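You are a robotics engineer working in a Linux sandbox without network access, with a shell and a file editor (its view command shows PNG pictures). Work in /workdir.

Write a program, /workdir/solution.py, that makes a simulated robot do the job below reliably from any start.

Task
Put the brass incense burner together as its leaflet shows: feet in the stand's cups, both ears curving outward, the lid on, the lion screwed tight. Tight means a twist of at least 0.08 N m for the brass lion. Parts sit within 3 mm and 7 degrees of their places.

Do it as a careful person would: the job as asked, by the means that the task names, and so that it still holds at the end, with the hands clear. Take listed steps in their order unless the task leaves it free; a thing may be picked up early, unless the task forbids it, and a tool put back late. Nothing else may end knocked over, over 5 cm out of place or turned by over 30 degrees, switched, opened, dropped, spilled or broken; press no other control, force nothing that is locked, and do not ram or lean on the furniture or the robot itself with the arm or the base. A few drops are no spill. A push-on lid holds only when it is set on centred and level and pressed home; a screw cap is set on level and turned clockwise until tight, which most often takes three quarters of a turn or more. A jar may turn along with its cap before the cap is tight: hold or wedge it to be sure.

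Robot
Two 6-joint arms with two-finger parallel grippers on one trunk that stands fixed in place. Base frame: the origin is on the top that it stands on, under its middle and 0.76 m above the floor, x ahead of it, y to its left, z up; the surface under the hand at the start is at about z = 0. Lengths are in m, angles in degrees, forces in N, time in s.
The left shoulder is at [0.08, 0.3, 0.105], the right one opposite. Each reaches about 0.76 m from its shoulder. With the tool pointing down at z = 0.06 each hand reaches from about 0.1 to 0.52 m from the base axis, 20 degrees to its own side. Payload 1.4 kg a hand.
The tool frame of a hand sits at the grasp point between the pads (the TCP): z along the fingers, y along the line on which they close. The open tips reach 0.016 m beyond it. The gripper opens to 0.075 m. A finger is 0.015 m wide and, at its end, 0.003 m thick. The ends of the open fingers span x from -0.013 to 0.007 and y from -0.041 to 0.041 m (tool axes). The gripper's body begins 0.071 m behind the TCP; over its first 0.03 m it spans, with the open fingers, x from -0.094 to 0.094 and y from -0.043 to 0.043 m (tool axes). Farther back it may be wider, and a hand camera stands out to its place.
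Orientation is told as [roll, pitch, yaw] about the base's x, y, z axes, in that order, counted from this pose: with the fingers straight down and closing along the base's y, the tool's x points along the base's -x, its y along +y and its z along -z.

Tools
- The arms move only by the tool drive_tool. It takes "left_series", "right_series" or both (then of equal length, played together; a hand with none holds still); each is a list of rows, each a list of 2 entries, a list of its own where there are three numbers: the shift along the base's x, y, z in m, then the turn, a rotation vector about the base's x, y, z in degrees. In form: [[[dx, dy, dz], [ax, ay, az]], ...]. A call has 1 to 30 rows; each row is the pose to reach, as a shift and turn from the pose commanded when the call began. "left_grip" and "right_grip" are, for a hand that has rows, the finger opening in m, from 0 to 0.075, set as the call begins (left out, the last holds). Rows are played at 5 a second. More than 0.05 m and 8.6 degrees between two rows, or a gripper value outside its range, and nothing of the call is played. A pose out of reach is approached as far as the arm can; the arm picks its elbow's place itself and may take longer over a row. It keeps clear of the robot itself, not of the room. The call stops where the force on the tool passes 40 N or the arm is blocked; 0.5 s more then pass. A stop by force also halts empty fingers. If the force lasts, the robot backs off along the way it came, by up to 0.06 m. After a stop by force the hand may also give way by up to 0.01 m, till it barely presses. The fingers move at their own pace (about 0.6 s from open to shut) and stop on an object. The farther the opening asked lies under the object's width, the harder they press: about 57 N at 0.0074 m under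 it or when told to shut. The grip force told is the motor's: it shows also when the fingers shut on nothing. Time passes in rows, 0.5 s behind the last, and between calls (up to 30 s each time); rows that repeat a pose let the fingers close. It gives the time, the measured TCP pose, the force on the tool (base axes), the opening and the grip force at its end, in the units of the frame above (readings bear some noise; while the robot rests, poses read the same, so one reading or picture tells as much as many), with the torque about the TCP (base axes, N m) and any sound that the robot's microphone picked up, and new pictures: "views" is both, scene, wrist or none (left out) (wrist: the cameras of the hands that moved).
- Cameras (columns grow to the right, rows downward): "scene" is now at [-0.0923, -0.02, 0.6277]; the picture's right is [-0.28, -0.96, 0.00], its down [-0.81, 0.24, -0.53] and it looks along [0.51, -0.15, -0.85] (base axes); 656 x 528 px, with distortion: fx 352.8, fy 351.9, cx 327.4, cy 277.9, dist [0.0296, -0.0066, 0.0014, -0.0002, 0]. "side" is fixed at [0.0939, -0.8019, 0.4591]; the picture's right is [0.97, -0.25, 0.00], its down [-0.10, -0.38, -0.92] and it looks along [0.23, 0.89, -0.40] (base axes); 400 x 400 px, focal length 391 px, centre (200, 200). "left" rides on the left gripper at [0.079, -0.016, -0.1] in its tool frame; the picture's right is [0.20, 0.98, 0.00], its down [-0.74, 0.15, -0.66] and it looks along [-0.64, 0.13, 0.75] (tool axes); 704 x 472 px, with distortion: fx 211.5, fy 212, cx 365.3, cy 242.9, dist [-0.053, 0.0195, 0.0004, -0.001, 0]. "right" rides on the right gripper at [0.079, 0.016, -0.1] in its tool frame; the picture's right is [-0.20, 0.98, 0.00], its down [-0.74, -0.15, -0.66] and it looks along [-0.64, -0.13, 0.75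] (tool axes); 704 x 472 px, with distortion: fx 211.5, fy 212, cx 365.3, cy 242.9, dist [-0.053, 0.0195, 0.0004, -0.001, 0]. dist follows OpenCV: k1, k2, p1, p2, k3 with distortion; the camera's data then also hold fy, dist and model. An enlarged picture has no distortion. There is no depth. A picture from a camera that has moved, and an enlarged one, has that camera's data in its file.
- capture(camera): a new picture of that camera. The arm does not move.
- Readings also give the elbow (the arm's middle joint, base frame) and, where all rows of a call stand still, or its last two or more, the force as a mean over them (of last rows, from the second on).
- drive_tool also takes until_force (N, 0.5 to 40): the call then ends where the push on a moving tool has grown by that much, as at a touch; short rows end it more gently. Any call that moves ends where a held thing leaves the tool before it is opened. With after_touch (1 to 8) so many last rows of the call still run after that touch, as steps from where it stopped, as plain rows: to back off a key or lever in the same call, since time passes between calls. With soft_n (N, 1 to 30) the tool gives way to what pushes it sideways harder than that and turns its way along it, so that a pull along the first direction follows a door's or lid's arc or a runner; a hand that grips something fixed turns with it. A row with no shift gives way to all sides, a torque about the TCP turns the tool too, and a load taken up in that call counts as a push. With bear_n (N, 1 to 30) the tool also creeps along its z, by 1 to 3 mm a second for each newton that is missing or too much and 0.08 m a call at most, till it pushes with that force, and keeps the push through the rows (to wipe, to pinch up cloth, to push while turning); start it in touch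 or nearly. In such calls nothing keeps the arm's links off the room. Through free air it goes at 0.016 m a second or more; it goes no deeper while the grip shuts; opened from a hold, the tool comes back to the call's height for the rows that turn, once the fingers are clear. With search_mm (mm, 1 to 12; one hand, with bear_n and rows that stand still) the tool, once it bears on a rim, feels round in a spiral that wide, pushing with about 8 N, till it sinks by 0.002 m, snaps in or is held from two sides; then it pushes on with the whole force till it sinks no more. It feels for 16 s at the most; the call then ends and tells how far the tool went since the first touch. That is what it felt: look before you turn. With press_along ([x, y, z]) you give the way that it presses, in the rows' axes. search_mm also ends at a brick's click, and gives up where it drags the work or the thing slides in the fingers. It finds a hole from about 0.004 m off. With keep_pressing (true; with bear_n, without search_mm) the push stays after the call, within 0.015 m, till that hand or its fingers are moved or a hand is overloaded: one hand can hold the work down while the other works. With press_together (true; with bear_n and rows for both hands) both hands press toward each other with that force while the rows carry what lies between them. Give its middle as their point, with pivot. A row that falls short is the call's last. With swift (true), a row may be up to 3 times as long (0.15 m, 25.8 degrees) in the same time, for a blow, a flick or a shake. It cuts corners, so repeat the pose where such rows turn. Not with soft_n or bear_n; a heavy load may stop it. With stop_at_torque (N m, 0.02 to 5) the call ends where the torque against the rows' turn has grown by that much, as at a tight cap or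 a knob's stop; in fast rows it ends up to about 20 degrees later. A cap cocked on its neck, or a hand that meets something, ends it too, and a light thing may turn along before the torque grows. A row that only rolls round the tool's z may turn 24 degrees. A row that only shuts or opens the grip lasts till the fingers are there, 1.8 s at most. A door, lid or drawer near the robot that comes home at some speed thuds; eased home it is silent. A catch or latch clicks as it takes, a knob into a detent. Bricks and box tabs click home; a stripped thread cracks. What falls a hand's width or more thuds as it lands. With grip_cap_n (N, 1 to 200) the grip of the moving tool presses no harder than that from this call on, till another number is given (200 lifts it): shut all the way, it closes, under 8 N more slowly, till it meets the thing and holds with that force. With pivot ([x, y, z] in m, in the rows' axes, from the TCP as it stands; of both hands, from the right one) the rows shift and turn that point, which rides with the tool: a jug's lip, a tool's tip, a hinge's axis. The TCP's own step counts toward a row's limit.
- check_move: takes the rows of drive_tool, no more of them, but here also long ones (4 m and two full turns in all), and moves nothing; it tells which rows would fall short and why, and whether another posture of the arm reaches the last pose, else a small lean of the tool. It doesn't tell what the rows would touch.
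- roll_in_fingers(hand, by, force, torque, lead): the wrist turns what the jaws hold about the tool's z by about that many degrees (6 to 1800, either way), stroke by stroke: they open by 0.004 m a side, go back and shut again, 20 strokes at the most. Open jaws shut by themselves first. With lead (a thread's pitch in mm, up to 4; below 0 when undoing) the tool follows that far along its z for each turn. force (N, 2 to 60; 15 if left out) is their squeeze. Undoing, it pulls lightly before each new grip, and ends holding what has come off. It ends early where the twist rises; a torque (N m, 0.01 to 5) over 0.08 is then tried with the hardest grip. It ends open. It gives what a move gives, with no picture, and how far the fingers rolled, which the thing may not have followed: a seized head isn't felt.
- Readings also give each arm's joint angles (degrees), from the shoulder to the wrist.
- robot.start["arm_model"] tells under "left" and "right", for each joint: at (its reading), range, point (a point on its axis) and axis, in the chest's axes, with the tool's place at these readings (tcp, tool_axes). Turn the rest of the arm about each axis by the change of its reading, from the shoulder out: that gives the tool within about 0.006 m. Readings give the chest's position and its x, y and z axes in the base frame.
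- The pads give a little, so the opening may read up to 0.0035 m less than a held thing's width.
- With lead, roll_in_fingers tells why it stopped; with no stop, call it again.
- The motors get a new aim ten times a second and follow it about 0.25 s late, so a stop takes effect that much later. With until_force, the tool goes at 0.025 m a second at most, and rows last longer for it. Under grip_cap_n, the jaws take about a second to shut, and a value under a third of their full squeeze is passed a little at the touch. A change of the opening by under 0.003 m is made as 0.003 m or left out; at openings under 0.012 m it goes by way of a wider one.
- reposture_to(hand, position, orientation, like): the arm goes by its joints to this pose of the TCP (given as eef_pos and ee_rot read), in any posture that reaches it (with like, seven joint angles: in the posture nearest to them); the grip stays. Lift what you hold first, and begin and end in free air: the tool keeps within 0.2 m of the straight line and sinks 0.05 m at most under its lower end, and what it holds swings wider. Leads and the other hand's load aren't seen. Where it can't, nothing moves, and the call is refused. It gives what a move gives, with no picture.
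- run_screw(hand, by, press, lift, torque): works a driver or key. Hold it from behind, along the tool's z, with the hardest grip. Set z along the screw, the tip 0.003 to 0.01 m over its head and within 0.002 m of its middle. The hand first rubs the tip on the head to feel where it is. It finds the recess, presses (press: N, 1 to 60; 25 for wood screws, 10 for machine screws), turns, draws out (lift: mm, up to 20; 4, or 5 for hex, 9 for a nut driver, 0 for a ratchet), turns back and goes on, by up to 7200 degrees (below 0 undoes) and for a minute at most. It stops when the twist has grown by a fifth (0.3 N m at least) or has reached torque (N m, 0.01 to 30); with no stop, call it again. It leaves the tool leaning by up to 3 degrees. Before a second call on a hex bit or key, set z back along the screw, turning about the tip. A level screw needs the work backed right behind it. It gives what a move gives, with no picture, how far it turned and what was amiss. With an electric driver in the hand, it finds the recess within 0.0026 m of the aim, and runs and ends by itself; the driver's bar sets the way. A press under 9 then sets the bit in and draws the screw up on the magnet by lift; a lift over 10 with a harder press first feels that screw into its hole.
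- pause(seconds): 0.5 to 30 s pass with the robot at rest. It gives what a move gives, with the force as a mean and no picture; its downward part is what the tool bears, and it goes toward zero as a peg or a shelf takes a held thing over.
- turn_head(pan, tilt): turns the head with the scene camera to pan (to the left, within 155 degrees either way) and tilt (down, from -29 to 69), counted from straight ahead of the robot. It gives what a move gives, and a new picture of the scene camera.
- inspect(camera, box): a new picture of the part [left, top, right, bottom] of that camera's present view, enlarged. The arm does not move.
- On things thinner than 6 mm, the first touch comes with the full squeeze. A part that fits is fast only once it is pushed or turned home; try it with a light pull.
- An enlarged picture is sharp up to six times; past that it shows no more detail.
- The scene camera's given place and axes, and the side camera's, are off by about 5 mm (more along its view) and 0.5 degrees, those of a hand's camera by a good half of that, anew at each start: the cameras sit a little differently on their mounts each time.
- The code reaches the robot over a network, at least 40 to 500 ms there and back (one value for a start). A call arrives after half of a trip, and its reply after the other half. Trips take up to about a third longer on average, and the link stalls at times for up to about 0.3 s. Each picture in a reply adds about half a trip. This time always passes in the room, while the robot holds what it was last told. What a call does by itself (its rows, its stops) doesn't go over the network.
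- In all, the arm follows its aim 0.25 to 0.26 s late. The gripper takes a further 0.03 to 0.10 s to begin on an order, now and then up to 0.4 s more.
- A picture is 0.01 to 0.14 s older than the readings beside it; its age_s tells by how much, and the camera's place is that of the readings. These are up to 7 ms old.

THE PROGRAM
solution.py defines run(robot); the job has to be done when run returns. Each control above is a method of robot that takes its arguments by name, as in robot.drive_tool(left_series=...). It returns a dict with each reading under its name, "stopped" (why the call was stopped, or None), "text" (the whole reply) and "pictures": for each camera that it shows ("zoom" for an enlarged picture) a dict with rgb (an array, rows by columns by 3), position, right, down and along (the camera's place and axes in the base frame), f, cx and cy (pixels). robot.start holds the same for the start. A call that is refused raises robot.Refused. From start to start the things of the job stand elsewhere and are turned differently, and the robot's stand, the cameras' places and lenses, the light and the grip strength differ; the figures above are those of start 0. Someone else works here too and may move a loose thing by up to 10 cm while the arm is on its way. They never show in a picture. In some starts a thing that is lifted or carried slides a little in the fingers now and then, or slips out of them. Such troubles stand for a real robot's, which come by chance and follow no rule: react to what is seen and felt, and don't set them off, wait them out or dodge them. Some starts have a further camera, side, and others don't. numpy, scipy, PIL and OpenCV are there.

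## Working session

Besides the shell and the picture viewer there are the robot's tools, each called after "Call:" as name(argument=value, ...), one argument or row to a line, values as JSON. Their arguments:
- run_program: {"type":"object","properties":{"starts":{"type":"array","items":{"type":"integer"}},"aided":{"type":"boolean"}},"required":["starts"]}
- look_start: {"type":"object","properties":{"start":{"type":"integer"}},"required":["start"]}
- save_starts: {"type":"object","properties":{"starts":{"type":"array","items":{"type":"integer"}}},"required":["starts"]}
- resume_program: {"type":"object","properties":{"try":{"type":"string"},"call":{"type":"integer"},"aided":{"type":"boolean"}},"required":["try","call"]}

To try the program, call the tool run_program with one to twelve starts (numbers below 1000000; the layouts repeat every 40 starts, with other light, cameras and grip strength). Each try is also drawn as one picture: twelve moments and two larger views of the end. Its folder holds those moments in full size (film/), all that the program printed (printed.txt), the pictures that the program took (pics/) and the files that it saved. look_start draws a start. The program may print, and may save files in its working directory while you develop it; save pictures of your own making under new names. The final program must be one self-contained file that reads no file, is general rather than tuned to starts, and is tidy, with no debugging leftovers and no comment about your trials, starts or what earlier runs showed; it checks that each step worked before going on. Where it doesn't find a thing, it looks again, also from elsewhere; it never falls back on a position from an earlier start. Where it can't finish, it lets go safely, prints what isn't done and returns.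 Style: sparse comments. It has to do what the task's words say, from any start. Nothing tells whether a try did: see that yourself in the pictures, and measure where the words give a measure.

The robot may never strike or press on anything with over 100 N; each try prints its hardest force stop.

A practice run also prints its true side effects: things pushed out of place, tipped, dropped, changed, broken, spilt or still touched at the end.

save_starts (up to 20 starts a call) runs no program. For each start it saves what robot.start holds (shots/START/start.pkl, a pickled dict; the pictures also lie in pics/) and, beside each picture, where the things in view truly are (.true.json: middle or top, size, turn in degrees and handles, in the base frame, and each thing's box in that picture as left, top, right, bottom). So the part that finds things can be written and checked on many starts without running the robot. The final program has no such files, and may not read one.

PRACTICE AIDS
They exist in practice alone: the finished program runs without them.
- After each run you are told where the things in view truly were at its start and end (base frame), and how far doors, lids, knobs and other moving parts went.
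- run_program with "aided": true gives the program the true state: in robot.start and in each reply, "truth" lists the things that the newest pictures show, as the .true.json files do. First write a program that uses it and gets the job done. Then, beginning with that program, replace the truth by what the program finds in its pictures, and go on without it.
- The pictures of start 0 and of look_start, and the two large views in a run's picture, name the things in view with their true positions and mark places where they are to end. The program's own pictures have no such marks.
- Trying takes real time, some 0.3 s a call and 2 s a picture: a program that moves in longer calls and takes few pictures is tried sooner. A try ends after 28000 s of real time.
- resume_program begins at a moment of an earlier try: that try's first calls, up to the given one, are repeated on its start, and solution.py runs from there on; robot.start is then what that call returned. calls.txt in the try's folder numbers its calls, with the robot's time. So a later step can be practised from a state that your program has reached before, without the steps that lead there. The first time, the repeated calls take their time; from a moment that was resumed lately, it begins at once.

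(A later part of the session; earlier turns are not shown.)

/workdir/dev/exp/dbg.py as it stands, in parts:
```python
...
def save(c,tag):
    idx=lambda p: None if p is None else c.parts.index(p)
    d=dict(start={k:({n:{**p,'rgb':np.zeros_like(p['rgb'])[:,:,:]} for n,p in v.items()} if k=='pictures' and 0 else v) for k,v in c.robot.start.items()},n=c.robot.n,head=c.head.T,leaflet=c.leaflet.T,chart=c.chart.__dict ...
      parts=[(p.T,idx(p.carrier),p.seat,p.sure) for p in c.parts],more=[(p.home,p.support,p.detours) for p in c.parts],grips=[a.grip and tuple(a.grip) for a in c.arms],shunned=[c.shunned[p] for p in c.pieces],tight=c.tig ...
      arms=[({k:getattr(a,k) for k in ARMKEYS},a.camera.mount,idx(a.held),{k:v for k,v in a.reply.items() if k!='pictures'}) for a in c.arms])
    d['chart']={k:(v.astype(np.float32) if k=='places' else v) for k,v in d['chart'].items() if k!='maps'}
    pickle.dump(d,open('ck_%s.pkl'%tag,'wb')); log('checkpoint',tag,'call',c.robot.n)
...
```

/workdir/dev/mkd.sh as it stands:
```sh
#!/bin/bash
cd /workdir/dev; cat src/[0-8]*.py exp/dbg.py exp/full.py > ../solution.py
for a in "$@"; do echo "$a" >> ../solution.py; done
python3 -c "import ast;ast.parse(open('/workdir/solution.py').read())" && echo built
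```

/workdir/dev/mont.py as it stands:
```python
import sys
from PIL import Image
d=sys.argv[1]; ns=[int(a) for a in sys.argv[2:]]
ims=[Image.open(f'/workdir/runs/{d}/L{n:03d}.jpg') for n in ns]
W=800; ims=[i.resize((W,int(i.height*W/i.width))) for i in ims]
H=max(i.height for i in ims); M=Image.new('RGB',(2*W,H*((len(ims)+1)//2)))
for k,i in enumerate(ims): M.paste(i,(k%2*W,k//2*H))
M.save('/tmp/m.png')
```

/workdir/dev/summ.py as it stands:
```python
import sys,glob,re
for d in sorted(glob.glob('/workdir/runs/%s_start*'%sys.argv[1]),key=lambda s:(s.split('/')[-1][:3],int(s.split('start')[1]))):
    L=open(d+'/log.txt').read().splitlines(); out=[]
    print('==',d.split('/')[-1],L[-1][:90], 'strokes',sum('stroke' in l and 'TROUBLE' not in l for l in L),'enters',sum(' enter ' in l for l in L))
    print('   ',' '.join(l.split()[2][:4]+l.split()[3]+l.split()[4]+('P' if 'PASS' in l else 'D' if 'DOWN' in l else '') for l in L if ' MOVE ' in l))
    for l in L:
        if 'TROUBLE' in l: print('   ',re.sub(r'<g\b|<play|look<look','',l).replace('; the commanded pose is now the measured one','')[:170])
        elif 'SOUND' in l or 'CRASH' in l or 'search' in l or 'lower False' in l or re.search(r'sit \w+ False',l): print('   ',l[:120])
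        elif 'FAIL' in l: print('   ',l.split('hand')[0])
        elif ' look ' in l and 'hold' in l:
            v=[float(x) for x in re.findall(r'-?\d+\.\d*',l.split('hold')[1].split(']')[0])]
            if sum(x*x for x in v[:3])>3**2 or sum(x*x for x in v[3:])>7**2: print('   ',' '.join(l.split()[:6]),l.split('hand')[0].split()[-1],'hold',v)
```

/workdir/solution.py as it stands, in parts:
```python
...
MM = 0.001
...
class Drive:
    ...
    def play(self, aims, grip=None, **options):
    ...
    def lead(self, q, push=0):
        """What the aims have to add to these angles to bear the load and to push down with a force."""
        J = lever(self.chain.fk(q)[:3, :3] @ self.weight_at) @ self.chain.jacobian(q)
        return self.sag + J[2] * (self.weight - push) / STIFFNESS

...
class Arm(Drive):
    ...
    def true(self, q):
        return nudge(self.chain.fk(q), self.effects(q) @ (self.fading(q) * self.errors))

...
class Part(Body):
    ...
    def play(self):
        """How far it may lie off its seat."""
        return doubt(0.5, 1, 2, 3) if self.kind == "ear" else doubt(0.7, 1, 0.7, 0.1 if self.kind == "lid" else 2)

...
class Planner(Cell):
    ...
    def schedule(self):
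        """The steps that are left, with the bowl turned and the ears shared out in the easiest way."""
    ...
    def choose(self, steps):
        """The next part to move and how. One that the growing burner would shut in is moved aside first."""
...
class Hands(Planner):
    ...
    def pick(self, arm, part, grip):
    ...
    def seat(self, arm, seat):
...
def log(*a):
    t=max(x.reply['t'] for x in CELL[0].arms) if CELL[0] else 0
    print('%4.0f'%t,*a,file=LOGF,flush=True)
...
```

```bash
cd /workdir/dev; python3 summ.py 026
```

```text
== 026_start0 1000 END calls 529 cpu 112 [] strokes 14 enters 1
    ear12.7rD bowl0.2l ear6.4rP ear0.1l ear0.2r lid0.1l lion3.5r
    320 look 26 l ok x1 ear:0.54/0.58 hold [-1.8, 2.6, 4.0, 0.1, -5.5, 3.2]
    370 look 31 l ok x1 ear:0.62/0.80 hold [-0.7, 3.4, -1.0, -0.9, 0.6, 3.0]
== 026_start2 1162 END calls 507 cpu 139 ['the bowl is not in its place', 'the ear is not in its place', strokes 0 enters 0
    lion6.7rD bowl2.0r
     183 TROUBLE stopped in row 15 (right hand): the held thing left the tool @ play<follow<slide<pick
     203 search bowl
     334 TROUBLE the bowl is not to be found @ advance<work<run<run
     340 search bowl
     472 TROUBLE the bowl is not to be found @ advance<work<run<run
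     478 search bowl
     609 TROUBLE the bowl is not to be found @ advance<work<run<run
     615 search bowl
     745 TROUBLE the bowl is not to be found @ advance<work<run<run
     751 search bowl
     881 TROUBLE the bowl is not to be found @ advance<work<run<run
     886 search bowl
    1017 TROUBLE the bowl is not to be found @ advance<work<run<run
    1023 search bowl
    1156 TROUBLE the bowl is not to be found @ advance<work<run<run
== 026_start3 1080 END calls 527 cpu 108 [] strokes 15 enters 1
    bowl0.7r ear0.2r ear9.9rP ear4.9lP ear0.3r lid0.1r lion0.6l
    317 look 26 r ok x1 ear:0.41/0.49 hold [0.5, -2.0, 2.6, -0.4, -4.8, -2.7]
== 026_start4  411 END calls 157 cpu 106 ['the bowl is not in its place', 'the ear is not in its place', strokes 0 enters 0
    lion5.7rD lion6.4lD bowl0.2r bowl0.4r bowl0.5r bowl1.2r bowl1.2r bowl1.4r bowl1.5r
      95 TROUBLE the lion is not where it was expected @ <approach<pick<advance
      95  look 5 r FAIL x2 lion:0.18/0.66 
     220 TROUBLE the bowl is not where it was expected @ <approach<pick<advance
     220  look 11 r FAIL x2 bowl:0.24/0.51 
     249 TROUBLE the bowl is not where it was expected @ <approach<pick<advance
     249  look 12 r FAIL x2 bowl:0.28/0.71 
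     278 TROUBLE the bowl is not where it was expected @ <approach<pick<advance
     278  look 13 r FAIL x2 bowl:0.28/0.72 
     308 TROUBLE the bowl is not where it was expected @ <approach<pick<advance
     308  look 14 r FAIL x2 bowl:0.22/0.68 
     336 TROUBLE the bowl is not where it was expected @ <approach<pick<advance
     336  look 15 r FAIL x2 bowl:0.24/0.50 
     366 TROUBLE the bowl is not where it was expected @ <approach<pick<advance
     366  look 16 r FAIL x2 bowl:0.28/0.71 
     395 TROUBLE the bowl is not where it was expected @ <approach<pick<advance
     395  look 17 r FAIL x2 bowl:0.23/0.72 
== 026_start5  463 END calls 175 cpu 78 ['the bowl is not in its place', 'the ear is not in its place',  strokes 0 enters 0
    bowl3.1l bowl1.7l bowl2.6l bowl4.7l bowl8.7l bowl16.7l bowl32.7l bowl64.7l
    118 look 7 l ok x1 bowl:0.63/-1.00 hold [-3.1, -1.0, 2.8, 0.6, -0.4, 0.1]
     141 TROUBLE the stand is not where it was expected @ <watch<align
     141  look 8 l FAIL x2 stand:-1.00/0.77 bowl:0.10/0.11 
     174 TROUBLE the stand is not where it was expected @ <watch<align
     174  look 9 l FAIL x2 stand:0.01/0.76 bowl:0.10/0.13 
     207 TROUBLE the stand is not where it was expected @ <watch<align
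     207  look 10 l FAIL x2 stand:-1.00/0.76 bowl:0.13/0.10 
     240 TROUBLE the stand is not where it was expected @ <watch<align
     240  look 11 l FAIL x2 stand:-1.00/0.75 bowl:0.10/0.10 
     272 TROUBLE the stand is not where it was expected @ <watch<align
     272  look 12 l FAIL x2 stand:-1.00/0.76 bowl:0.11/0.10 
     306 TROUBLE the stand is not where it was expected @ <watch<align
     306  look 13 l FAIL x2 stand:-1.00/0.75 bowl:0.10/0.12 
     339 TROUBLE the stand is not where it was expected @ <watch<align
     339  look 14 l FAIL x2 stand:-1.00/0.75 bowl:0.10/0.12 
     373 TROUBLE the stand is not where it was expected @ <watch<align
     373  look 15 l FAIL x2 stand:-1.00/0.76 bowl:0.09/0.09 
     402 TROUBLE the bowl is not where it was expected @ <put_down<let_go
     402  look 16 l FAIL x2 bowl:0.10/0.16 
     433 TROUBLE the bowl is not where it was expected @ <put_down<let_go
     433  look 17 l FAIL x2 bowl:0.12/0.14 
     463 TROUBLE the bowl is not where it was expected @ <put_down<let_go
     463  look 18 l FAIL x2 bowl:0.09/0.16 
== 026_start6  681 END calls 367 cpu 113 ['the lion is not in its place', 'the lion is not screwed tight strokes 0 enters 0
    lion6.5rD bowl0.5r ear0.1r ear6.3lP ear0.1r lid0.1r lid0.4l lion1.8l lion2.2r
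     458 TROUBLE stopped in row 4 (right hand): the held thing left the tool @ play<follow<travel
     573 TROUBLE stopped in row 5 (left hand): the held thing left the tool @ play<follow<travel
     616 TROUBLE stopped in row 8 (right hand): the held thing left the tool @ play<follow<travel
     629 TROUBLE there is no way to move the lion @ put_away<make_room<choose<advance
     640 TROUBLE there is no way to move the lion @ put_away<make_room<choose<advance
     650 TROUBLE there is no way to move the lion @ put_away<make_room<choose<advance
     661 TROUBLE there is no way to move the lion @ put_away<make_room<choose<advance
     671 TROUBLE there is no way to move the lion @ put_away<make_room<choose<advance
== 026_start7  907 END calls 493 cpu 123 ['the bowl is not in its place', 'the ear is not in its place', strokes 0 enters 0
    bowl0.3r
      93 TROUBLE stopped in row 10 (right hand): the held thing left the tool @ play<follow<travel
     107 search bowl
     219 TROUBLE the bowl is not to be found @ advance<work<run<run
     224 search bowl
     334 TROUBLE the bowl is not to be found @ advance<work<run<run
     339 search bowl
     450 TROUBLE the bowl is not to be found @ advance<work<run<run
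     454 search bowl
     565 TROUBLE the bowl is not to be found @ advance<work<run<run
     570 search bowl
     676 TROUBLE the bowl is not to be found @ advance<work<run<run
     680 search bowl
     790 TROUBLE the bowl is not to be found @ advance<work<run<run
     794 search bowl
     902 TROUBLE the bowl is not to be found @ advance<work<run<run
== 026_start8  834 END calls 432 cpu 120 ['the lion is not screwed tight'] strokes 1 enters 1
    ear12.0rD bowl0.8r ear5.8rP ear6.2rP ear0.0l ear0.3r lid0.2l lion3.6l
    103 look 7 r ok x1 ear:0.67/0.83 hold [-2.5, 4.2, 0.3, -0.1, -0.9, 5.5]
     248 TROUBLE stopped in row 11 (right hand): the held thing left the tool @ play<follow<travel
    290 look 23 r ok x1 ear:0.48/0.81 hold [-1.0, 0.3, 8.6, 0.9, -0.9, 0.2]
     742 TROUBLE no hand can turn the lion @ screw<work<run<run
     759 TROUBLE no hand can turn the lion @ screw<work<run<run
     771 TROUBLE no hand can turn the lion @ screw<work<run<run
     784 TROUBLE no hand can turn the lion @ screw<work<run<run
     796 TROUBLE no hand can turn the lion @ screw<work<run<run
     809 TROUBLE no hand can turn the lion @ screw<work<run<run
     822 TROUBLE no hand can turn the lion @ screw<work<run<run
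```

View /workdir/runs/026_start2/film.png

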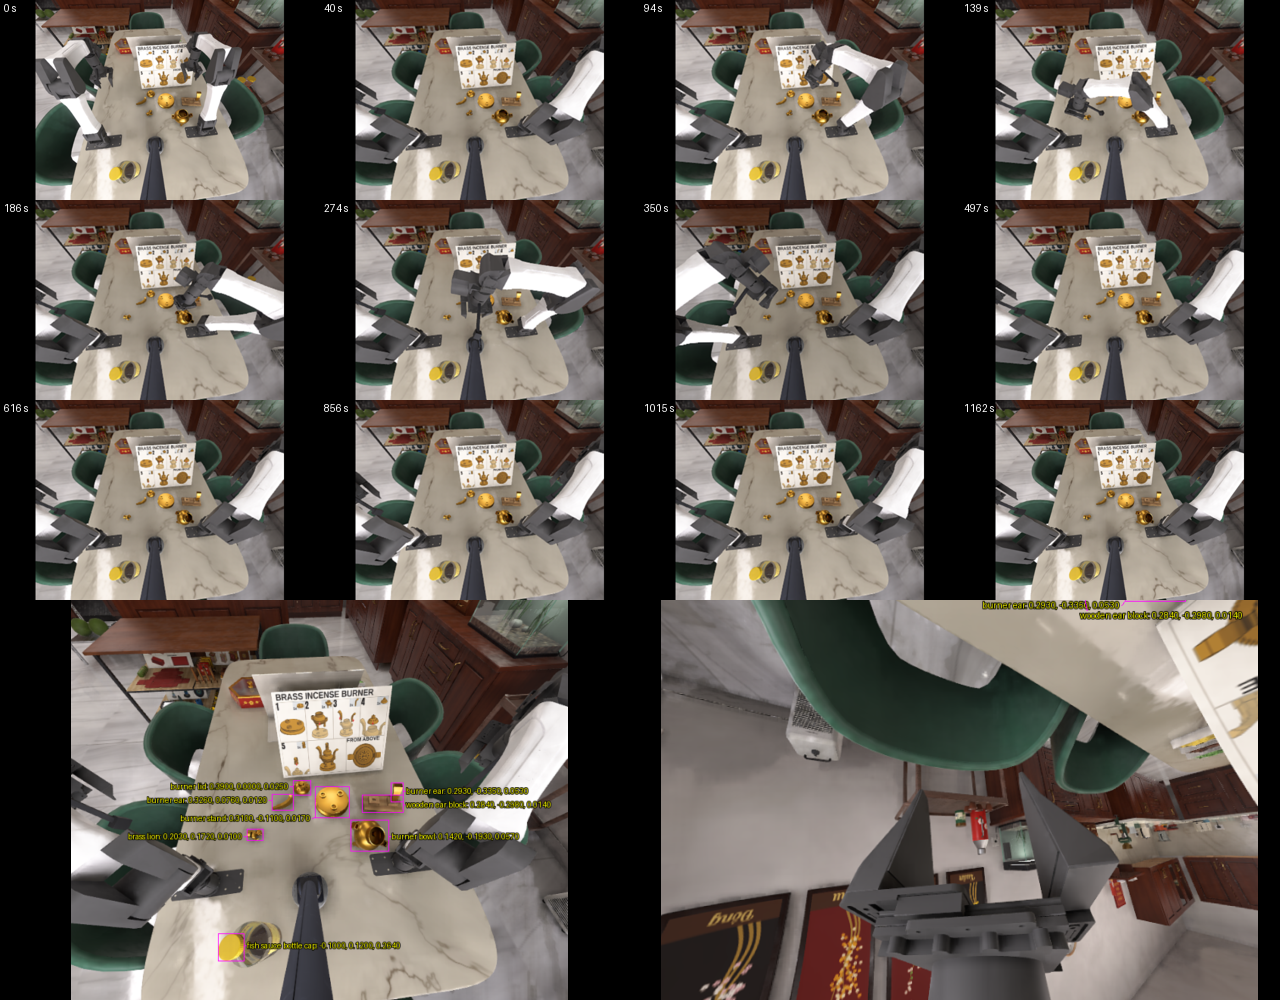

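```bash
cd /workdir/runs; for s in 2 7 5; do echo == $s; sed -n '/MOVE bowl/,/TROUBLE/p' 026_start$s/log.txt | head -12 | cut -c1-200; done; echo; sed -n '/MOVE lid/,$p' 026_start6/log.txt | grep -v overview | cut -c1-200 | head -60
```

```text
== 2
 149 MOVE bowl 2.0 r w58 z98 t20>20 1s
 168  look 10 r ok x1 bowl:0.65/0.59 hand [ 0.1 -0.6  0.4 -0.1 -0.1 -0. ] subj [ 0.2  0.  -0.1 -0. ] 0.2s
 172  look 11 r ok x1 bowl:0.65/0.58 hand [ 0.6 -0.1 -0.  -0.1 -0.1 -0.1] subj [ 0.1 -0.1  0.1  0. ] 0.1s
 178    shut right 57.3 51.1
 178   grasp bowl gap 57.3 of 58.0
 178    STOPPED stopped in row 15 (right hand): the held thing left the tool; the commanded pose is now the measured one
 183 TROUBLE stopped in row 15 (right hand): the held thing left the tool; the commanded pose is now the measured one @ play<play<follow<slide<pick
== 7
  47 MOVE bowl 0.3 r w58 z98 t36>36 4s
  76  look 5 r ok x1 bowl:0.72/0.59 hand [ 0.1 -0.1 -0.5  0.2  0.2  0.1] subj [-0.2 -0.1  0.1 -0. ] 0.2s
  79  look 6 r ok x1 bowl:0.68/0.54 hand [ 0.  -0.2 -0.1 -0.  -0.   0.1] subj [ 0. -0. -0. -0.] 0.2s
  85    shut right 57.4 54.0
  85   grasp bowl gap 57.4 of 58.0
  89  look 7 r ok x1 bowl:0.62/0.54 hand [-0.4 -0.2  0.2  0.   0.1  0.1] subj [-6.9 -1.2 34.5  0.3] hold [-0.3  0.2 -0.5 -0.2 -0.2  0.2] 0.2s
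  89 seat right
  89    STOPPED stopped in row 10 (right hand): the held thing left the tool; the commanded pose is now the measured one
  93 TROUBLE stopped in row 10 (right hand): the held thing left the tool; the commanded pose is now the measured one @ play<play<follow<travel<g
== 5
  58 MOVE bowl 3.1 l w58 z98 t-36>-36 2s
  97  look 5 l ok x1 bowl:0.65/-1.00 hand [  4.7   1.  -11.2   2.    0.1   0.1] subj [-0.1 -0.3 -0.1  0.4] 0.1s
 101  look 6 l ok x1 bowl:0.63/-1.00 hand [ 0.5 -0.7  0.3 -0.3  0.   0. ] subj [-0.5  0.6 -0.   0.1] 0.1s
 114    shut left 57.4 51.2
 114   grasp bowl gap 57.4 of 58.0
 118  look 7 l ok x1 bowl:0.63/-1.00 hand [ 0.  0.  0. -0. -0.  0.] subj [-1.3  0.2 40.2  0.1] hold [-3.1 -1.   2.8  0.6 -0.4  0.1] 0.2s
 118 seat left
 141    carried gap 56.8
 141 TROUBLE the stand is not where it was expected @ look<look<watch<align<g
 159 MOVE bowl 1.7 l w58 z98 t9>-44 0s
 159 seat left
 174    carried gap 56.8

 422 MOVE lid 0.1 r w22 z38 t52>52 0s
 435  look 37 r ok x1 lid:0.70/-1.00 hand [ 0.9  0.1 -0.6 -0.1 -0.3 -0.1] subj [-0.6 -1.2  0.1 -0. ] 0.1s
 438  look 38 r ok x1 lid:0.60/-1.00 hand [-0.1  0.2  0.6  0.1 -0.1  0. ] subj [ 0.6 -0.1 -0.1  0. ] 0.2s
 450    shut right 20.8 56.7
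 450   grasp lid gap 20.8 of 21.6
 453  look 39 r ok x1 lid:0.56/0.71 hand [-0.7 -0.1 -0.5 -0.1  0.1  0.1] subj [-0.5 -2.1 23.   0.6] hold [-1.5  0.1  1.1 -0.6 -0.9  0. ] 0.1s
 453 seat right
 453    STOPPED stopped in row 4 (right hand): the held thing left the tool; the commanded pose is now the measured one
 458 TROUBLE stopped in row 4 (right hand): the held thing left the tool; the commanded pose is now the measured one @ play<play<follow<travel<g
 458 withdraw
 462 lose right
 477 checkpoint 07 call 245
 477 MOVE lid 0.4 l w22 z38 t28>28 0s
 486  look 40 l ok x1 lid:0.76/0.78 hand [ 1.5 -0.9 -0.3 -0.2 -0.1 -0. ] subj [-0.1  0.1  0.1  0. ] 0.1s
 489  look 41 l ok x1 lid:0.74/0.74 hand [ 0.8  0.   0.1 -0.1 -0.1 -0. ] subj [ 0.1 -0.  -0.   0. ] 0.1s
 494    shut left 20.8 57.2
 494   grasp lid gap 20.8 of 21.6
 498  look 42 l ok x1 lid:0.72/0.76 hand [-0.2  0.8  0.1  0.  -0.1  0.1] subj [-3.8  1.3 35.7  0.1] hold [ 0.5  0.1  0.1  0.1  0.3 -0.4] 0.2s
 498 seat left
 509    carried gap 20.8
 509  look 43 l ok x1 bowl:0.60/0.60 stand:0.57/0.59 ear:0.85/0.61 ear:0.75/0.89 lid:0.70/0.84 hand [-1.4 -0.5 -0.6  0.2  0.1 -0.2] subj [-0.3  0.1  0.2 -0.1] hold [-0.2  0.1  0.  -0.1 -0.6  0.1] 0.4s
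 516  look 44 l ok x1 bowl:0.59/0.59 stand:0.56/0.62 ear:0.77/0.63 ear:0.82/0.88 lid:0.67/0.83 hand [ 0.2 -0.2  0.6  0.  -0.1  0.1] subj [ 0.3 -0.2  0.2  0.1] hold [-0.   0.1 -0.1 -0.2 -0.   0.1] 0.5s
 516   align [ 0.4 -0.3  0.6  0.3 -0.3  0. ]
 527  look 45 l ok x1 bowl:0.56/0.58 stand:0.55/0.63 ear:0.86/0.67 ear:0.85/0.88 lid:0.58/0.83 hand [-0.   0.1  0.1  0.   0.1  0.1] subj [-0.2  0.1  0.1 -0.1] hold [ 0.1 -0.1  0.1  0.2  0.1 -0.1] 0.4s
 527   lower True [ 0.1 -0.8  0.1 -0.3 -0.1  0. ]
 534  look 46 l ok x1 lid:0.68/0.81 stand:0.57/0.62 bowl:0.55/0.58 ear:0.86/0.84 ear:0.74/0.90 hand [ 0.3  0.5  0.2  0.  -0.   0.1] subj [-0.1  0.1 -0.1  0.1] 0.6s
 534   sit lid True [-0.6 -0.2 -0.1  0.1 -0.2 -0. ]
 541 checkpoint 08 call 282
 541 MOVE lion 1.8 l w23 z4 t39>-60 1s
 553  look 47 l ok x1 lion:0.69/0.69 hand [ 0.8  0.5 -0.2  0.1 -0.1  0.2] subj [-0.1  0.5 -0.   1.1] 0.2s
 557  look 48 l ok x1 lion:0.66/-1.00 hand [ 0.4  0.1  0.1 -0.  -0.1  0.1] subj [-1.  -0.3 -0.1 -0.1] 0.2s
 563    shut left 21.8 57.2
 563   grasp lion gap 21.8 of 23.0
 567  look 49 l ok x1 lion:0.65/-1.00 hand [ 0. -0.  0.  0. -0.  0.] subj [ 0.1  2.2 32.6 -1.7] hold [ 1.   0.1 -0.7  3.4 -0.2 -0.5] 0.1s
 567 seat left
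 567    STOPPED stopped in row 5 (left hand): the held thing left the tool; the commanded pose is now the measured one
 573 TROUBLE stopped in row 5 (left hand): the held thing left the tool; the commanded pose is now the measured one @ play<play<follow<travel<g
 573 withdraw
 577 lose left
 590 checkpoint 09 call 308
 590 MOVE lion 2.2 r w23 z4 t-12>84 1s
 598  look 50 r ok x1 lion:0.71/0.66 hand [ 0.1  0.9  0.5  0.3 -0.   0.1] subj [ 0.2  0.3 -0.2 -0.4] 0.1s
 602  look 51 r ok x1 lion:0.70/0.57 hand [ 0.2  0.  -0.2  0.  -0.   0. ] subj [-0.2  0.   0.2 -0. ] 0.1s
 607    shut right 21.8 56.8
 607   grasp lion gap 21.8 of 23.0
 611  look 52 r ok x1 lion:0.64/0.32 hand [ 0.1  0.   0.  -0.  -0.  -0. ] subj [ 3.8 -1.1 40.4 -1.1] hold [-2.1  0.   0.2  3.5 -1.8  1.7] 0.1s
 611 seat right
 611    STOPPED stopped in row 8 (right hand): the held thing left the tool; the commanded pose is now the measured one
 616 TROUBLE stopped in row 8 (right hand): the held thing left the tool; the commanded pose is now the measured one @ play<play<follow<travel<g
 616 withdraw
 620 lose right
 629 checkpoint 10 call 331
 629 TROUBLE there is no way to move the lion @ put_away<make_room<choose<g<advance
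 629 withdraw
 640 checkpoint 11 call 339
 640 TROUBLE there is no way to move the lion @ put_away<make_room<choose<g<advance
 640 withdraw
 650 checkpoint 12 call 347
 650 TROUBLE there is no way to move the lion @ put_away<make_room<choose<g<advance
 650 withdraw
```

```bash
cd /workdir/runs; ls 026_start7/pics | tail -5; ls 026_start7/film; cd ../dev; python3 - <<'E'
from PIL import Image
import glob
a=[Image.open(f'/workdir/runs/026_start5/L{n:03d}.jpg') for n in (7,8)]
b=[Image.open(f'/workdir/runs/026_start{s}/film.png').crop((70,600,570,1000)).crop((150,100,450,320)).resize((800,587),Image.LANCZOS) for s in (7,6)]
M=Image.new('RGB',(1600,900))
for k,i in enumerate(a): M.paste(i.resize((800,int(i.height*800/i.width))),(800*k,0))
for k,i in enumerate(b): M.paste(i,(800*k,313))
M.save('/tmp/m.png')
E
cat src/37_search.py
```

```text
531_zoom.png
532_zoom.json
532_zoom.png
533_zoom.json
533_zoom.png
00_0s.png
01_25s.png
02_76s.png
03_123s.png
04_163s.png
05_210s.png
06_260s.png
07_333s.png
08_421s.png
09_597s.png
10_740s.png
11_907s.png


# ---------------------------------------------------------------- searching the table

def leaflet_in(view):
    """The leaflet's pose: where a band inside its border is brightest against a band outside."""
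    along = np.linspace(0.05, 0.95, 10)[:, None]
    board = pose(axes=rot(EX * 63 * DEG))
    best, grid = np.array([0.5, 0, -90 * DEG]), np.array([0.25, 0.4, 75 * DEG])
    for band, counts in ((0.016, (36, 56, 31)), (0.006, (13, 13, 13)), (0.003, (9, 9, 9))):
        bright = np.log(view.smooth(max(1, round(band * view.f[0] / 1.6))).max(2) + 10)
        rings = []
        for inset in (band, -band):
            corners = np.array([[-1, 0, 0], [1, 0, 0], [1, 1, 0], [-1, 1, 0]]) * [0.21 - inset, 0.297 - 2 * inset, 0]
            ring = np.vstack([a + along * (b - a) for a, b in zip(corners, np.roll(corners, -1, 0))])
            rings.append(apply(board, ring + inset * EY))
        xs, ys, yaws = (c + np.linspace(-g, g, n) for c, g, n in zip(best, grid, counts))
        places = np.array([(x, y, 0) for x in xs for y in ys])[:, None]
        scores = []
        for yaw in yaws:
            inner, outer = (cv2.remap(bright, view.project(places + ring @ rot(EZ * yaw).T).astype(np.float32), None,
                                      cv2.INTER_LINEAR, borderMode=cv2.BORDER_REPLICATE) for ring in rings)
            scores.append(np.clip(inner - outer, -0.3, 0.25).mean(1) + 0.15 * inner.mean(1))
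        k, i = np.unravel_index(np.argmax(scores), np.shape(scores))
        best, grid = np.array([*places[i, 0, :2], yaws[k]]), 3 * grid / (np.array(counts) - 1)
    return pose([*best[:2], 0], rot(EZ * best[2]))


class Chart:
    """A picture redrawn on the table's plane, with a map for each material: 1 yes, -1 no, 0 hidden."""

    STEP, CORNER, SIZE = 0.002, np.array([-0.06, -0.56]), (450, 560)

    def __init__(self, view):
        self.eye = view.T[:3, 3]
        self.places = np.dstack(np.meshgrid(*map(np.arange, self.SIZE))) * self.STEP + self.CORNER
        pixels = view.project(np.dstack([self.places, np.zeros(self.SIZE[::-1])]))
        colour = cv2.remap(view.smooth(2), pixels.astype(np.float32), None, cv2.INTER_LINEAR)
        self.seen = view.inside(pixels, 12) & (colour.max(2) > 8)
        middle = self.seen & (np.linalg.norm(self.places - [0.22, -0.02], axis=2) < 0.18)
        red, green, blue = np.moveaxis(colour / np.median(colour[middle if middle.any() else self.seen], 0), 2, 0)
        yellow, ruddy = (green - blue) / (green + blue + 0.08), (red - green) / (red + green + 0.08)
        brass = np.clip(np.minimum(yellow - 0.19, 2 * ruddy + 0.02) / 0.06, -1, 1)
        wood = np.clip(np.minimum(ruddy - 0.065, yellow) / 0.035, -1, 1) * (brass < 0)
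        self.maps = {"brass": brass * self.seen, "wood": wood * self.seen}
        self.bare = self.seen & (np.abs(yellow) < 0.1) & (np.abs(ruddy) < 0.06) & (green > 0.55)

    def cells(self, points):
        """Where the rays through these points meet the table, in cells."""
        spread = self.eye[2] / np.maximum(self.eye[2] - points[..., 2:], 0.05)
        return (self.eye[:2] + (points[..., :2] - self.eye[:2]) * spread - self.CORNER) / self.STEP

    def outline(self, shape, T):
        """The cells that a body covers, as a padded mask and that mask's corner."""
        cells = np.round(self.cells(apply(T, shape.cloud))).astype(int)
        corner = cells.min(0) - 6
        mask = np.zeros((cells.max(0) + 7 - corner)[::-1], np.uint8)
        mask[tuple((cells - corner).T[::-1])] = 1
        return cv2.morphologyEx(mask, cv2.MORPH_CLOSE, np.ones((3, 3))), corner

    def window(self, values, corner, size):
        warp = np.float32([[1, 0, -corner[0]], [0, 1, -corner[1]]])
        return cv2.warpAffine(values.astype(np.float32), warp, tuple(map(int, size)), flags=cv2.INTER_NEAREST)

    def cover(self, body):
        mask, corner = self.outline(body.shape, body.T)
        covered = self.window(cv2.dilate(mask, np.ones((3, 3))), -corner, self.SIZE) > 0
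        for values in self.maps.values():
            values[covered] = 0

    def cover_leaflet(self, leaflet):
        corners = apply(leaflet.T, [[-0.21, 0, 0], [0.21, 0, 0], [0.21, 0.136, 0.265], [-0.21, 0.136, 0.265]])
        covered = cv2.fillConvexPoly(np.zeros(self.seen.shape, np.uint8), self.cells(corners).astype(np.int32), 1) > 0
        self.bare &= ~covered
        for values in self.maps.values():
            values[covered] = np.minimum(values[covered], 0.1)

    def match(self, shape, T, reach):
        """Slides a body up to reach over the table to where its outline suits the map best: score and pose."""
        mask, corner = self.outline(shape, T)
        rim = cv2.dilate(mask, np.ones((7, 7))) - mask
        template = (0.6 * mask / mask.sum() - 0.4 * rim / rim.sum()).astype(np.float32)
        n = int(reach / self.STEP)
        patch = self.window(self.maps[shape.tone], corner - n, np.array(mask.shape[::-1]) + 2 * n)
        _, score, _, place = cv2.minMaxLoc(cv2.matchTemplate(patch, template, cv2.TM_CCORR))
        shrink = 1 - apply(T, shape.middle)[2] / self.eye[2]
        return score, shifted(T, [*((np.array(place) - n) * self.STEP * shrink), 0])

    def search(self, shape, poses, count):
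        """The likeliest poses of a body anywhere on the table, from poses given about the origin."""
        solid = cv2.erode((self.maps[shape.tone] > 0.5).astype(np.uint8), np.ones((3, 3)))
        seeds = self.places[solid > 0]
        squares, index, sizes = np.unique(seeds // 0.09, axis=0, return_inverse=True, return_counts=True)
        found = []
        for k in np.flatnonzero(sizes >= 6):
            for T in poses:
                shrink = 1 - apply(T, shape.middle)[2] / self.eye[2]
                xy = self.eye[:2] + (seeds[index.ravel() == k].mean(0) - self.eye[:2]) * shrink
                found.append(self.match(shape, shifted(T, [*xy, 0]), 0.055))
        found = sorted(found, key=lambda f: -f[0])[:6 * count]
        found = sorted((self.match(shape, T, 0.008) for _, T in found), key=lambda f: -f[0])
        best = []
        for score, T in found:
            steps = [offset(T, other) for _, other in best]
            if all(np.linalg.norm(s[:3]) > 0.015 or np.linalg.norm(s[3:]) > 22 * DEG for s in steps):
                best.append((score, T))
        return best[:count]
```

View /tmp/m.png

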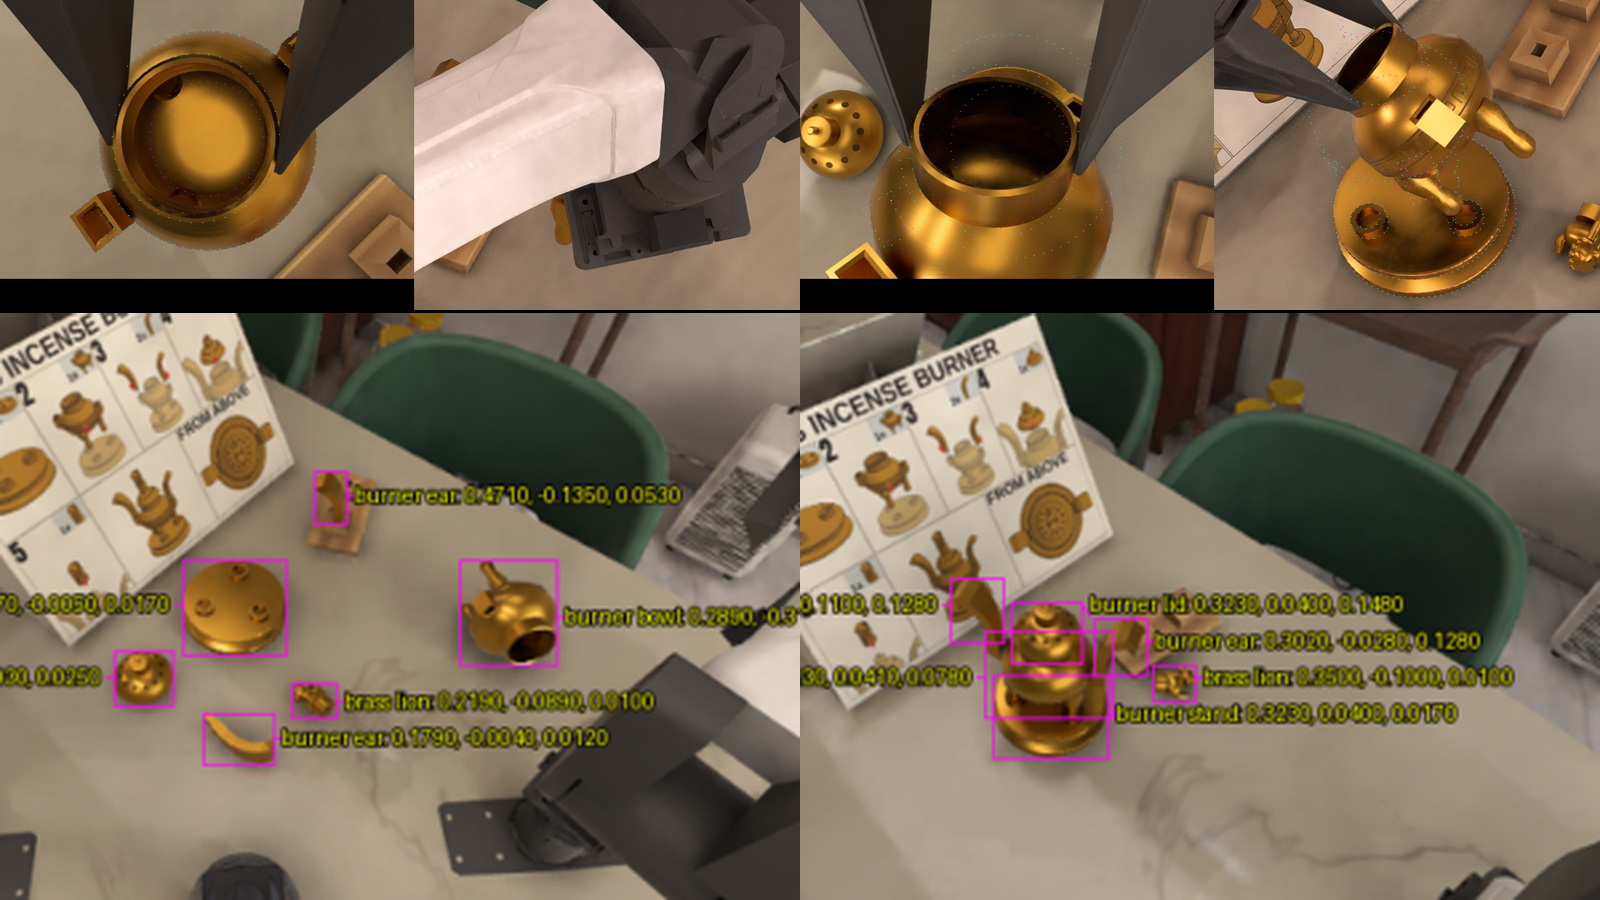

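```bash
cd /workdir/dev; grep checkpoint ../runs/026_start7/log.txt | head -2; cat > exp/e13.py <<'E'

RESUME='/workdir/runs/026_start7/ck_01.pkl'
def again(c):
    part,move=c.choose(c.schedule()); arm=move.arm
    c.pick(arm,part,move.grip)
    f=arm.follow
    def follow(path,**k):
        for q in path[:16]:
            try: arm.play([q+arm.lead(q)],views='scene')
            except Trouble: pass
            T=c.robot.last.get('truth') or []; T=T['things'] if isinstance(T,dict) else T
            t=[x for x in T if x['name'].endswith('bowl')]
            H=arm.true(arm.q)
            if t: log('gap %.1f F %.1f'%(arm.gap/MM,arm.reply['right_grasp_force']),H[:3,3]/MM,np.array(t[0]['centre'])*1000-H[:3,3]/MM,t[0]['yaw'],t[0]['tilt'])
        raise SystemExit
    arm.follow=follow
    try: c.seat(arm,move.seat)
    except SystemExit: pass
E
./mkd.sh; cat exp/e13.py >> ../solution.py
```

```text
  47 checkpoint 01 call 25
 107 checkpoint 02 call 49
built
```

Call:
resume_program(
  try="026_start7",
  call=25,
  aided=true,
)

```text
start 7: the program ran to its end; ended at 96 s after 29 calls; force stops 0; side effects: none; picture: runs/027_start7/film.png
truly, at the start (base frame, m): burner stand middle [0.347, -0.005, 0.017], turned -41.0 degrees; burner bowl middle [0.353, -0.262, 0.052], turned -42.0 degrees; burner lid middle [0.257, 0.103, 0.025], turned -105.0 degrees; burner ear middle [0.471, -0.135, 0.053], turned 70.0 degrees; burner ear middle [0.179, -0.004, 0.012], turned -54.0 degrees; brass lion middle [0.219, -0.089, 0.01], turned -31.0 degrees; wooden ear block middle [0.499, -0.161, 0.014], turned -20.0 degrees; burner leaflet middle [0.522, 0.112, 0.133], turned -45.0 degrees; sweets box leaflet middle [0.637, 0.326, 0.133], turned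 135.0 degrees; lotus seed dish middle [0.612, 0.562, 0.023], turned 145.0 degrees; dining chair middle [0.526, -0.313, -0.342], turned -132.0 degrees
truly, at the end (base frame, m): burner stand middle [0.347, -0.005, 0.017], turned -41.0 degrees; burner bowl middle [0.278, -0.324, 0.046], turned -98.0 degrees; burner lid middle [0.257, 0.103, 0.025], turned -105.0 degrees; burner ear middle [0.471, -0.135, 0.053], turned 70.0 degrees; burner ear middle [0.179, -0.004, 0.012], turned -54.0 degrees; brass lion middle [0.219, -0.089, 0.01], turned -31.0 degrees; wooden ear block middle [0.499, -0.161, 0.014], turned -20.0 degrees; burner leaflet middle [0.522, 0.112, 0.133], turned -45.0 degrees
```

```bash
cd /workdir/runs; cut -c1-150 027_start7/log.txt
```

```text
  47 MOVE bowl 0.3 r w58 z98 t36>36 2s
  68  look 1 r ok x1 bowl:0.72/0.59 hand [-0.2  0.2 -0.4  0.2  0.2  0.3] subj [-0.2 -0.   0.  -0. ] 0.1s
  71  look 2 r ok x1 bowl:0.71/0.54 hand [ 0.4  0.1 -0.2  0.  -0.  -0. ] subj [ 0.  -0.1  0.   0. ] 0.1s
  77    shut right 57.4 53.8
  77   grasp bowl gap 57.4 of 58.0
  80  look 3 r ok x1 bowl:0.62/0.55 hand [-0.8 -1.   0.2 -0.   0.1  0.1] subj [-7.  -1.8 32.8 -0.1] hold [ 0.   0.1  0.1 -0.1  0.1  0.3] 0.1s
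  80 seat right
  82 gap 57.4 F 54.5 [ 346.6 -259.   136.7] [ -1.6  -2.  -53.7] -40.0 2
  82 gap 57.4 F 54.1 [ 346.9 -251.1  134.5] [ -2.9  -1.9 -53.5] -36.0 4
  83 gap 57.4 F 53.8 [ 347.6 -243.6  135.3] [ -3.6  -2.4 -53.3] -32.0 5
  84 gap 57.4 F 53.9 [ 350.1 -234.8  137.2] [ -5.1  -1.2 -53.2] -28.0 6
  85 gap 57.4 F 53.8 [ 351.3 -228.2  137.3] [ -5.3  -1.8 -53.3] -24.0 8
  86 gap 57.4 F 54.2 [ 353.  -218.9  138.7] [ -6.   -2.1 -53.7] -21.0 8
  86 gap 57.4 F 54.1 [ 353.7 -212.   138.7] [ -6.7  -2.  -53.7] -16.0 9
  86    STOPPED stopped in row 1 (right hand): the held thing left the tool; the commanded pose is now the measured one
  88 TROUBLE stopped in row 1 (right hand): the held thing left the tool; the commanded pose is now the measured one @ play<play<follow<travel<g
  88 gap 0.0 F 41.0 [ 360.3 -205.   150. ] [ -82.3 -119.  -104. ] -98.0 77
  89 gap 0.0 F 41.5 [ 359.2 -196.2  152. ] [ -81.2 -127.8 -106. ] -98.0 77
  90 gap 0.0 F 42.1 [ 360.3 -188.3  154.3] [ -82.3 -135.7 -108.3] -98.0 77
  91 gap 0.0 F 42.1 [ 362.2 -179.2  155.4] [ -84.2 -144.8 -109.4] -98.0 77
  92 gap 0.0 F 41.6 [ 361.9 -172.2  156.7] [ -83.9 -151.8 -110.7] -98.0 77
  93 gap 0.0 F 41.8 [ 363.4 -162.9  156.8] [ -85.4 -161.1 -110.8] -98.0 77
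  94 gap 0.0 F 41.5 [ 361.4 -153.1  158.1] [ -83.4 -170.9 -112.1] -98.0 77
  95 gap 0.0 F 41.2 [ 362.3 -145.7  159.3] [ -84.3 -178.3 -113.3] -98.0 77
  96 gap 0.0 F 41.4 [ 362.  -136.8  160.2] [ -84.  -187.2 -114.2] -98.0 77
```

```bash
cd /workdir/dev; grep -v overview ../runs/026_start4/log.txt | head -24 | cut -c1-200; python3 mont.py 026_start4 3 4 5 6 11 12
```

```text
  30  look 1 l ok x1 stand:0.78/0.82 bowl:0.64/0.73 lid:0.83/0.86 hand [-2.8 -5.1  0.  -0.2 -1.2 -1.1] subj [ 0.1  0.1 -0.2  0. ] 0.4s
  35  look 2 l ok x1 stand:0.77/0.83 bowl:0.63/0.74 lid:0.86/0.85 hand [ 0.4  1.3 -0.  -0.2 -0.1 -0.1] subj [ 0. -0.  0. -0.] 0.4s
  48  look 3 r ok x1 stand:0.25/0.83 bowl:0.14/-1.00 lid:0.76/0.85 hand [-17.5  -6.  -10.3  -3.   -1.2  -2. ] subj [-0. -0.  0.  0.] 0.5s
  53  look 4 r ok x1 stand:0.62/0.82 bowl:0.19/0.69 lid:0.20/0.84 hand [ 3.1  3.5  0.2 -0.9  1.  -0.6] subj [-0.1  0.   0.2  0. ] 0.4s
  59 checkpoint 01 call 25
  59 MOVE lion 5.7 r w23 z4 t18>20 DOWN [12.  7.] 6s
  95 TROUBLE the lion is not where it was expected @ look<look<approach<pick<advance
  95  look 5 r FAIL x2 lion:0.18/0.66 hand [ 3.2 -1.8  6.7  0.2 -0.4  0.2] subj [0. 0. 0. 0.] 0.4s
  95 withdraw
 114 checkpoint 02 call 40
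 114 MOVE lion 6.4 l w23 z4 t10>12 DOWN [15. 11.] 10s
 141  look 6 l ok x1 lion:0.69/0.64 hand [ 0.5  1.2 -1.3  0.2  0.2  0. ] subj [ 0.4  0.   0.2 -0.1] 0.2s
 146  look 7 l ok x1 lion:0.71/0.55 hand [-0.1  1.5 -0.2  0.2  0.   0. ] subj [-0.2 -0.   0.1  0. ] 0.2s
 156    shut left 21.5 53.1
 156   grasp lion gap 21.5 of 23.0
 160  look 8 l ok x1 lion:0.72/0.46 hand [ 0.2  0.1  0.1 -0.   0.1  0. ] subj [-1.2  1.3 31.1 -0.7] hold [ 0.1  0.  -0.   5.3  0.3 -0.3] 0.2s
 160 put_down left
 180    carried gap 21.5
 180  look 9 l ok x1 lion:0.69/0.43 hand [ 0.2 -2.3  0.3 -0.2 -0.4 -0.3] subj [-251.8   63.3    7.4   23.4] hold [-0.1 -0.  -0.  -0.4 -0.3  0. ] 0.2s
 184  look 10 l ok x1 lion:0.69/0.41 hand [ 0.6  0.6 -0.2  0.3 -0.2  0.2] subj [  2.    2.5 -26.4   0.7] hold [-0.1  0.1  0.1  0.2  0.1 -0.1] 0.2s
 204 checkpoint 03 call 71
 204 MOVE bowl 0.2 r w58 z98 t44>44 1s
 220 TROUBLE the bowl is not where it was expected @ look<look<approach<pick<advance
 220  look 11 r FAIL x2 bowl:0.24/0.51 hand [ 1.6 -0.3  6.1 -0.1 -1.  -0.1] subj [0. 0. 0. 0.] 0.3s
```

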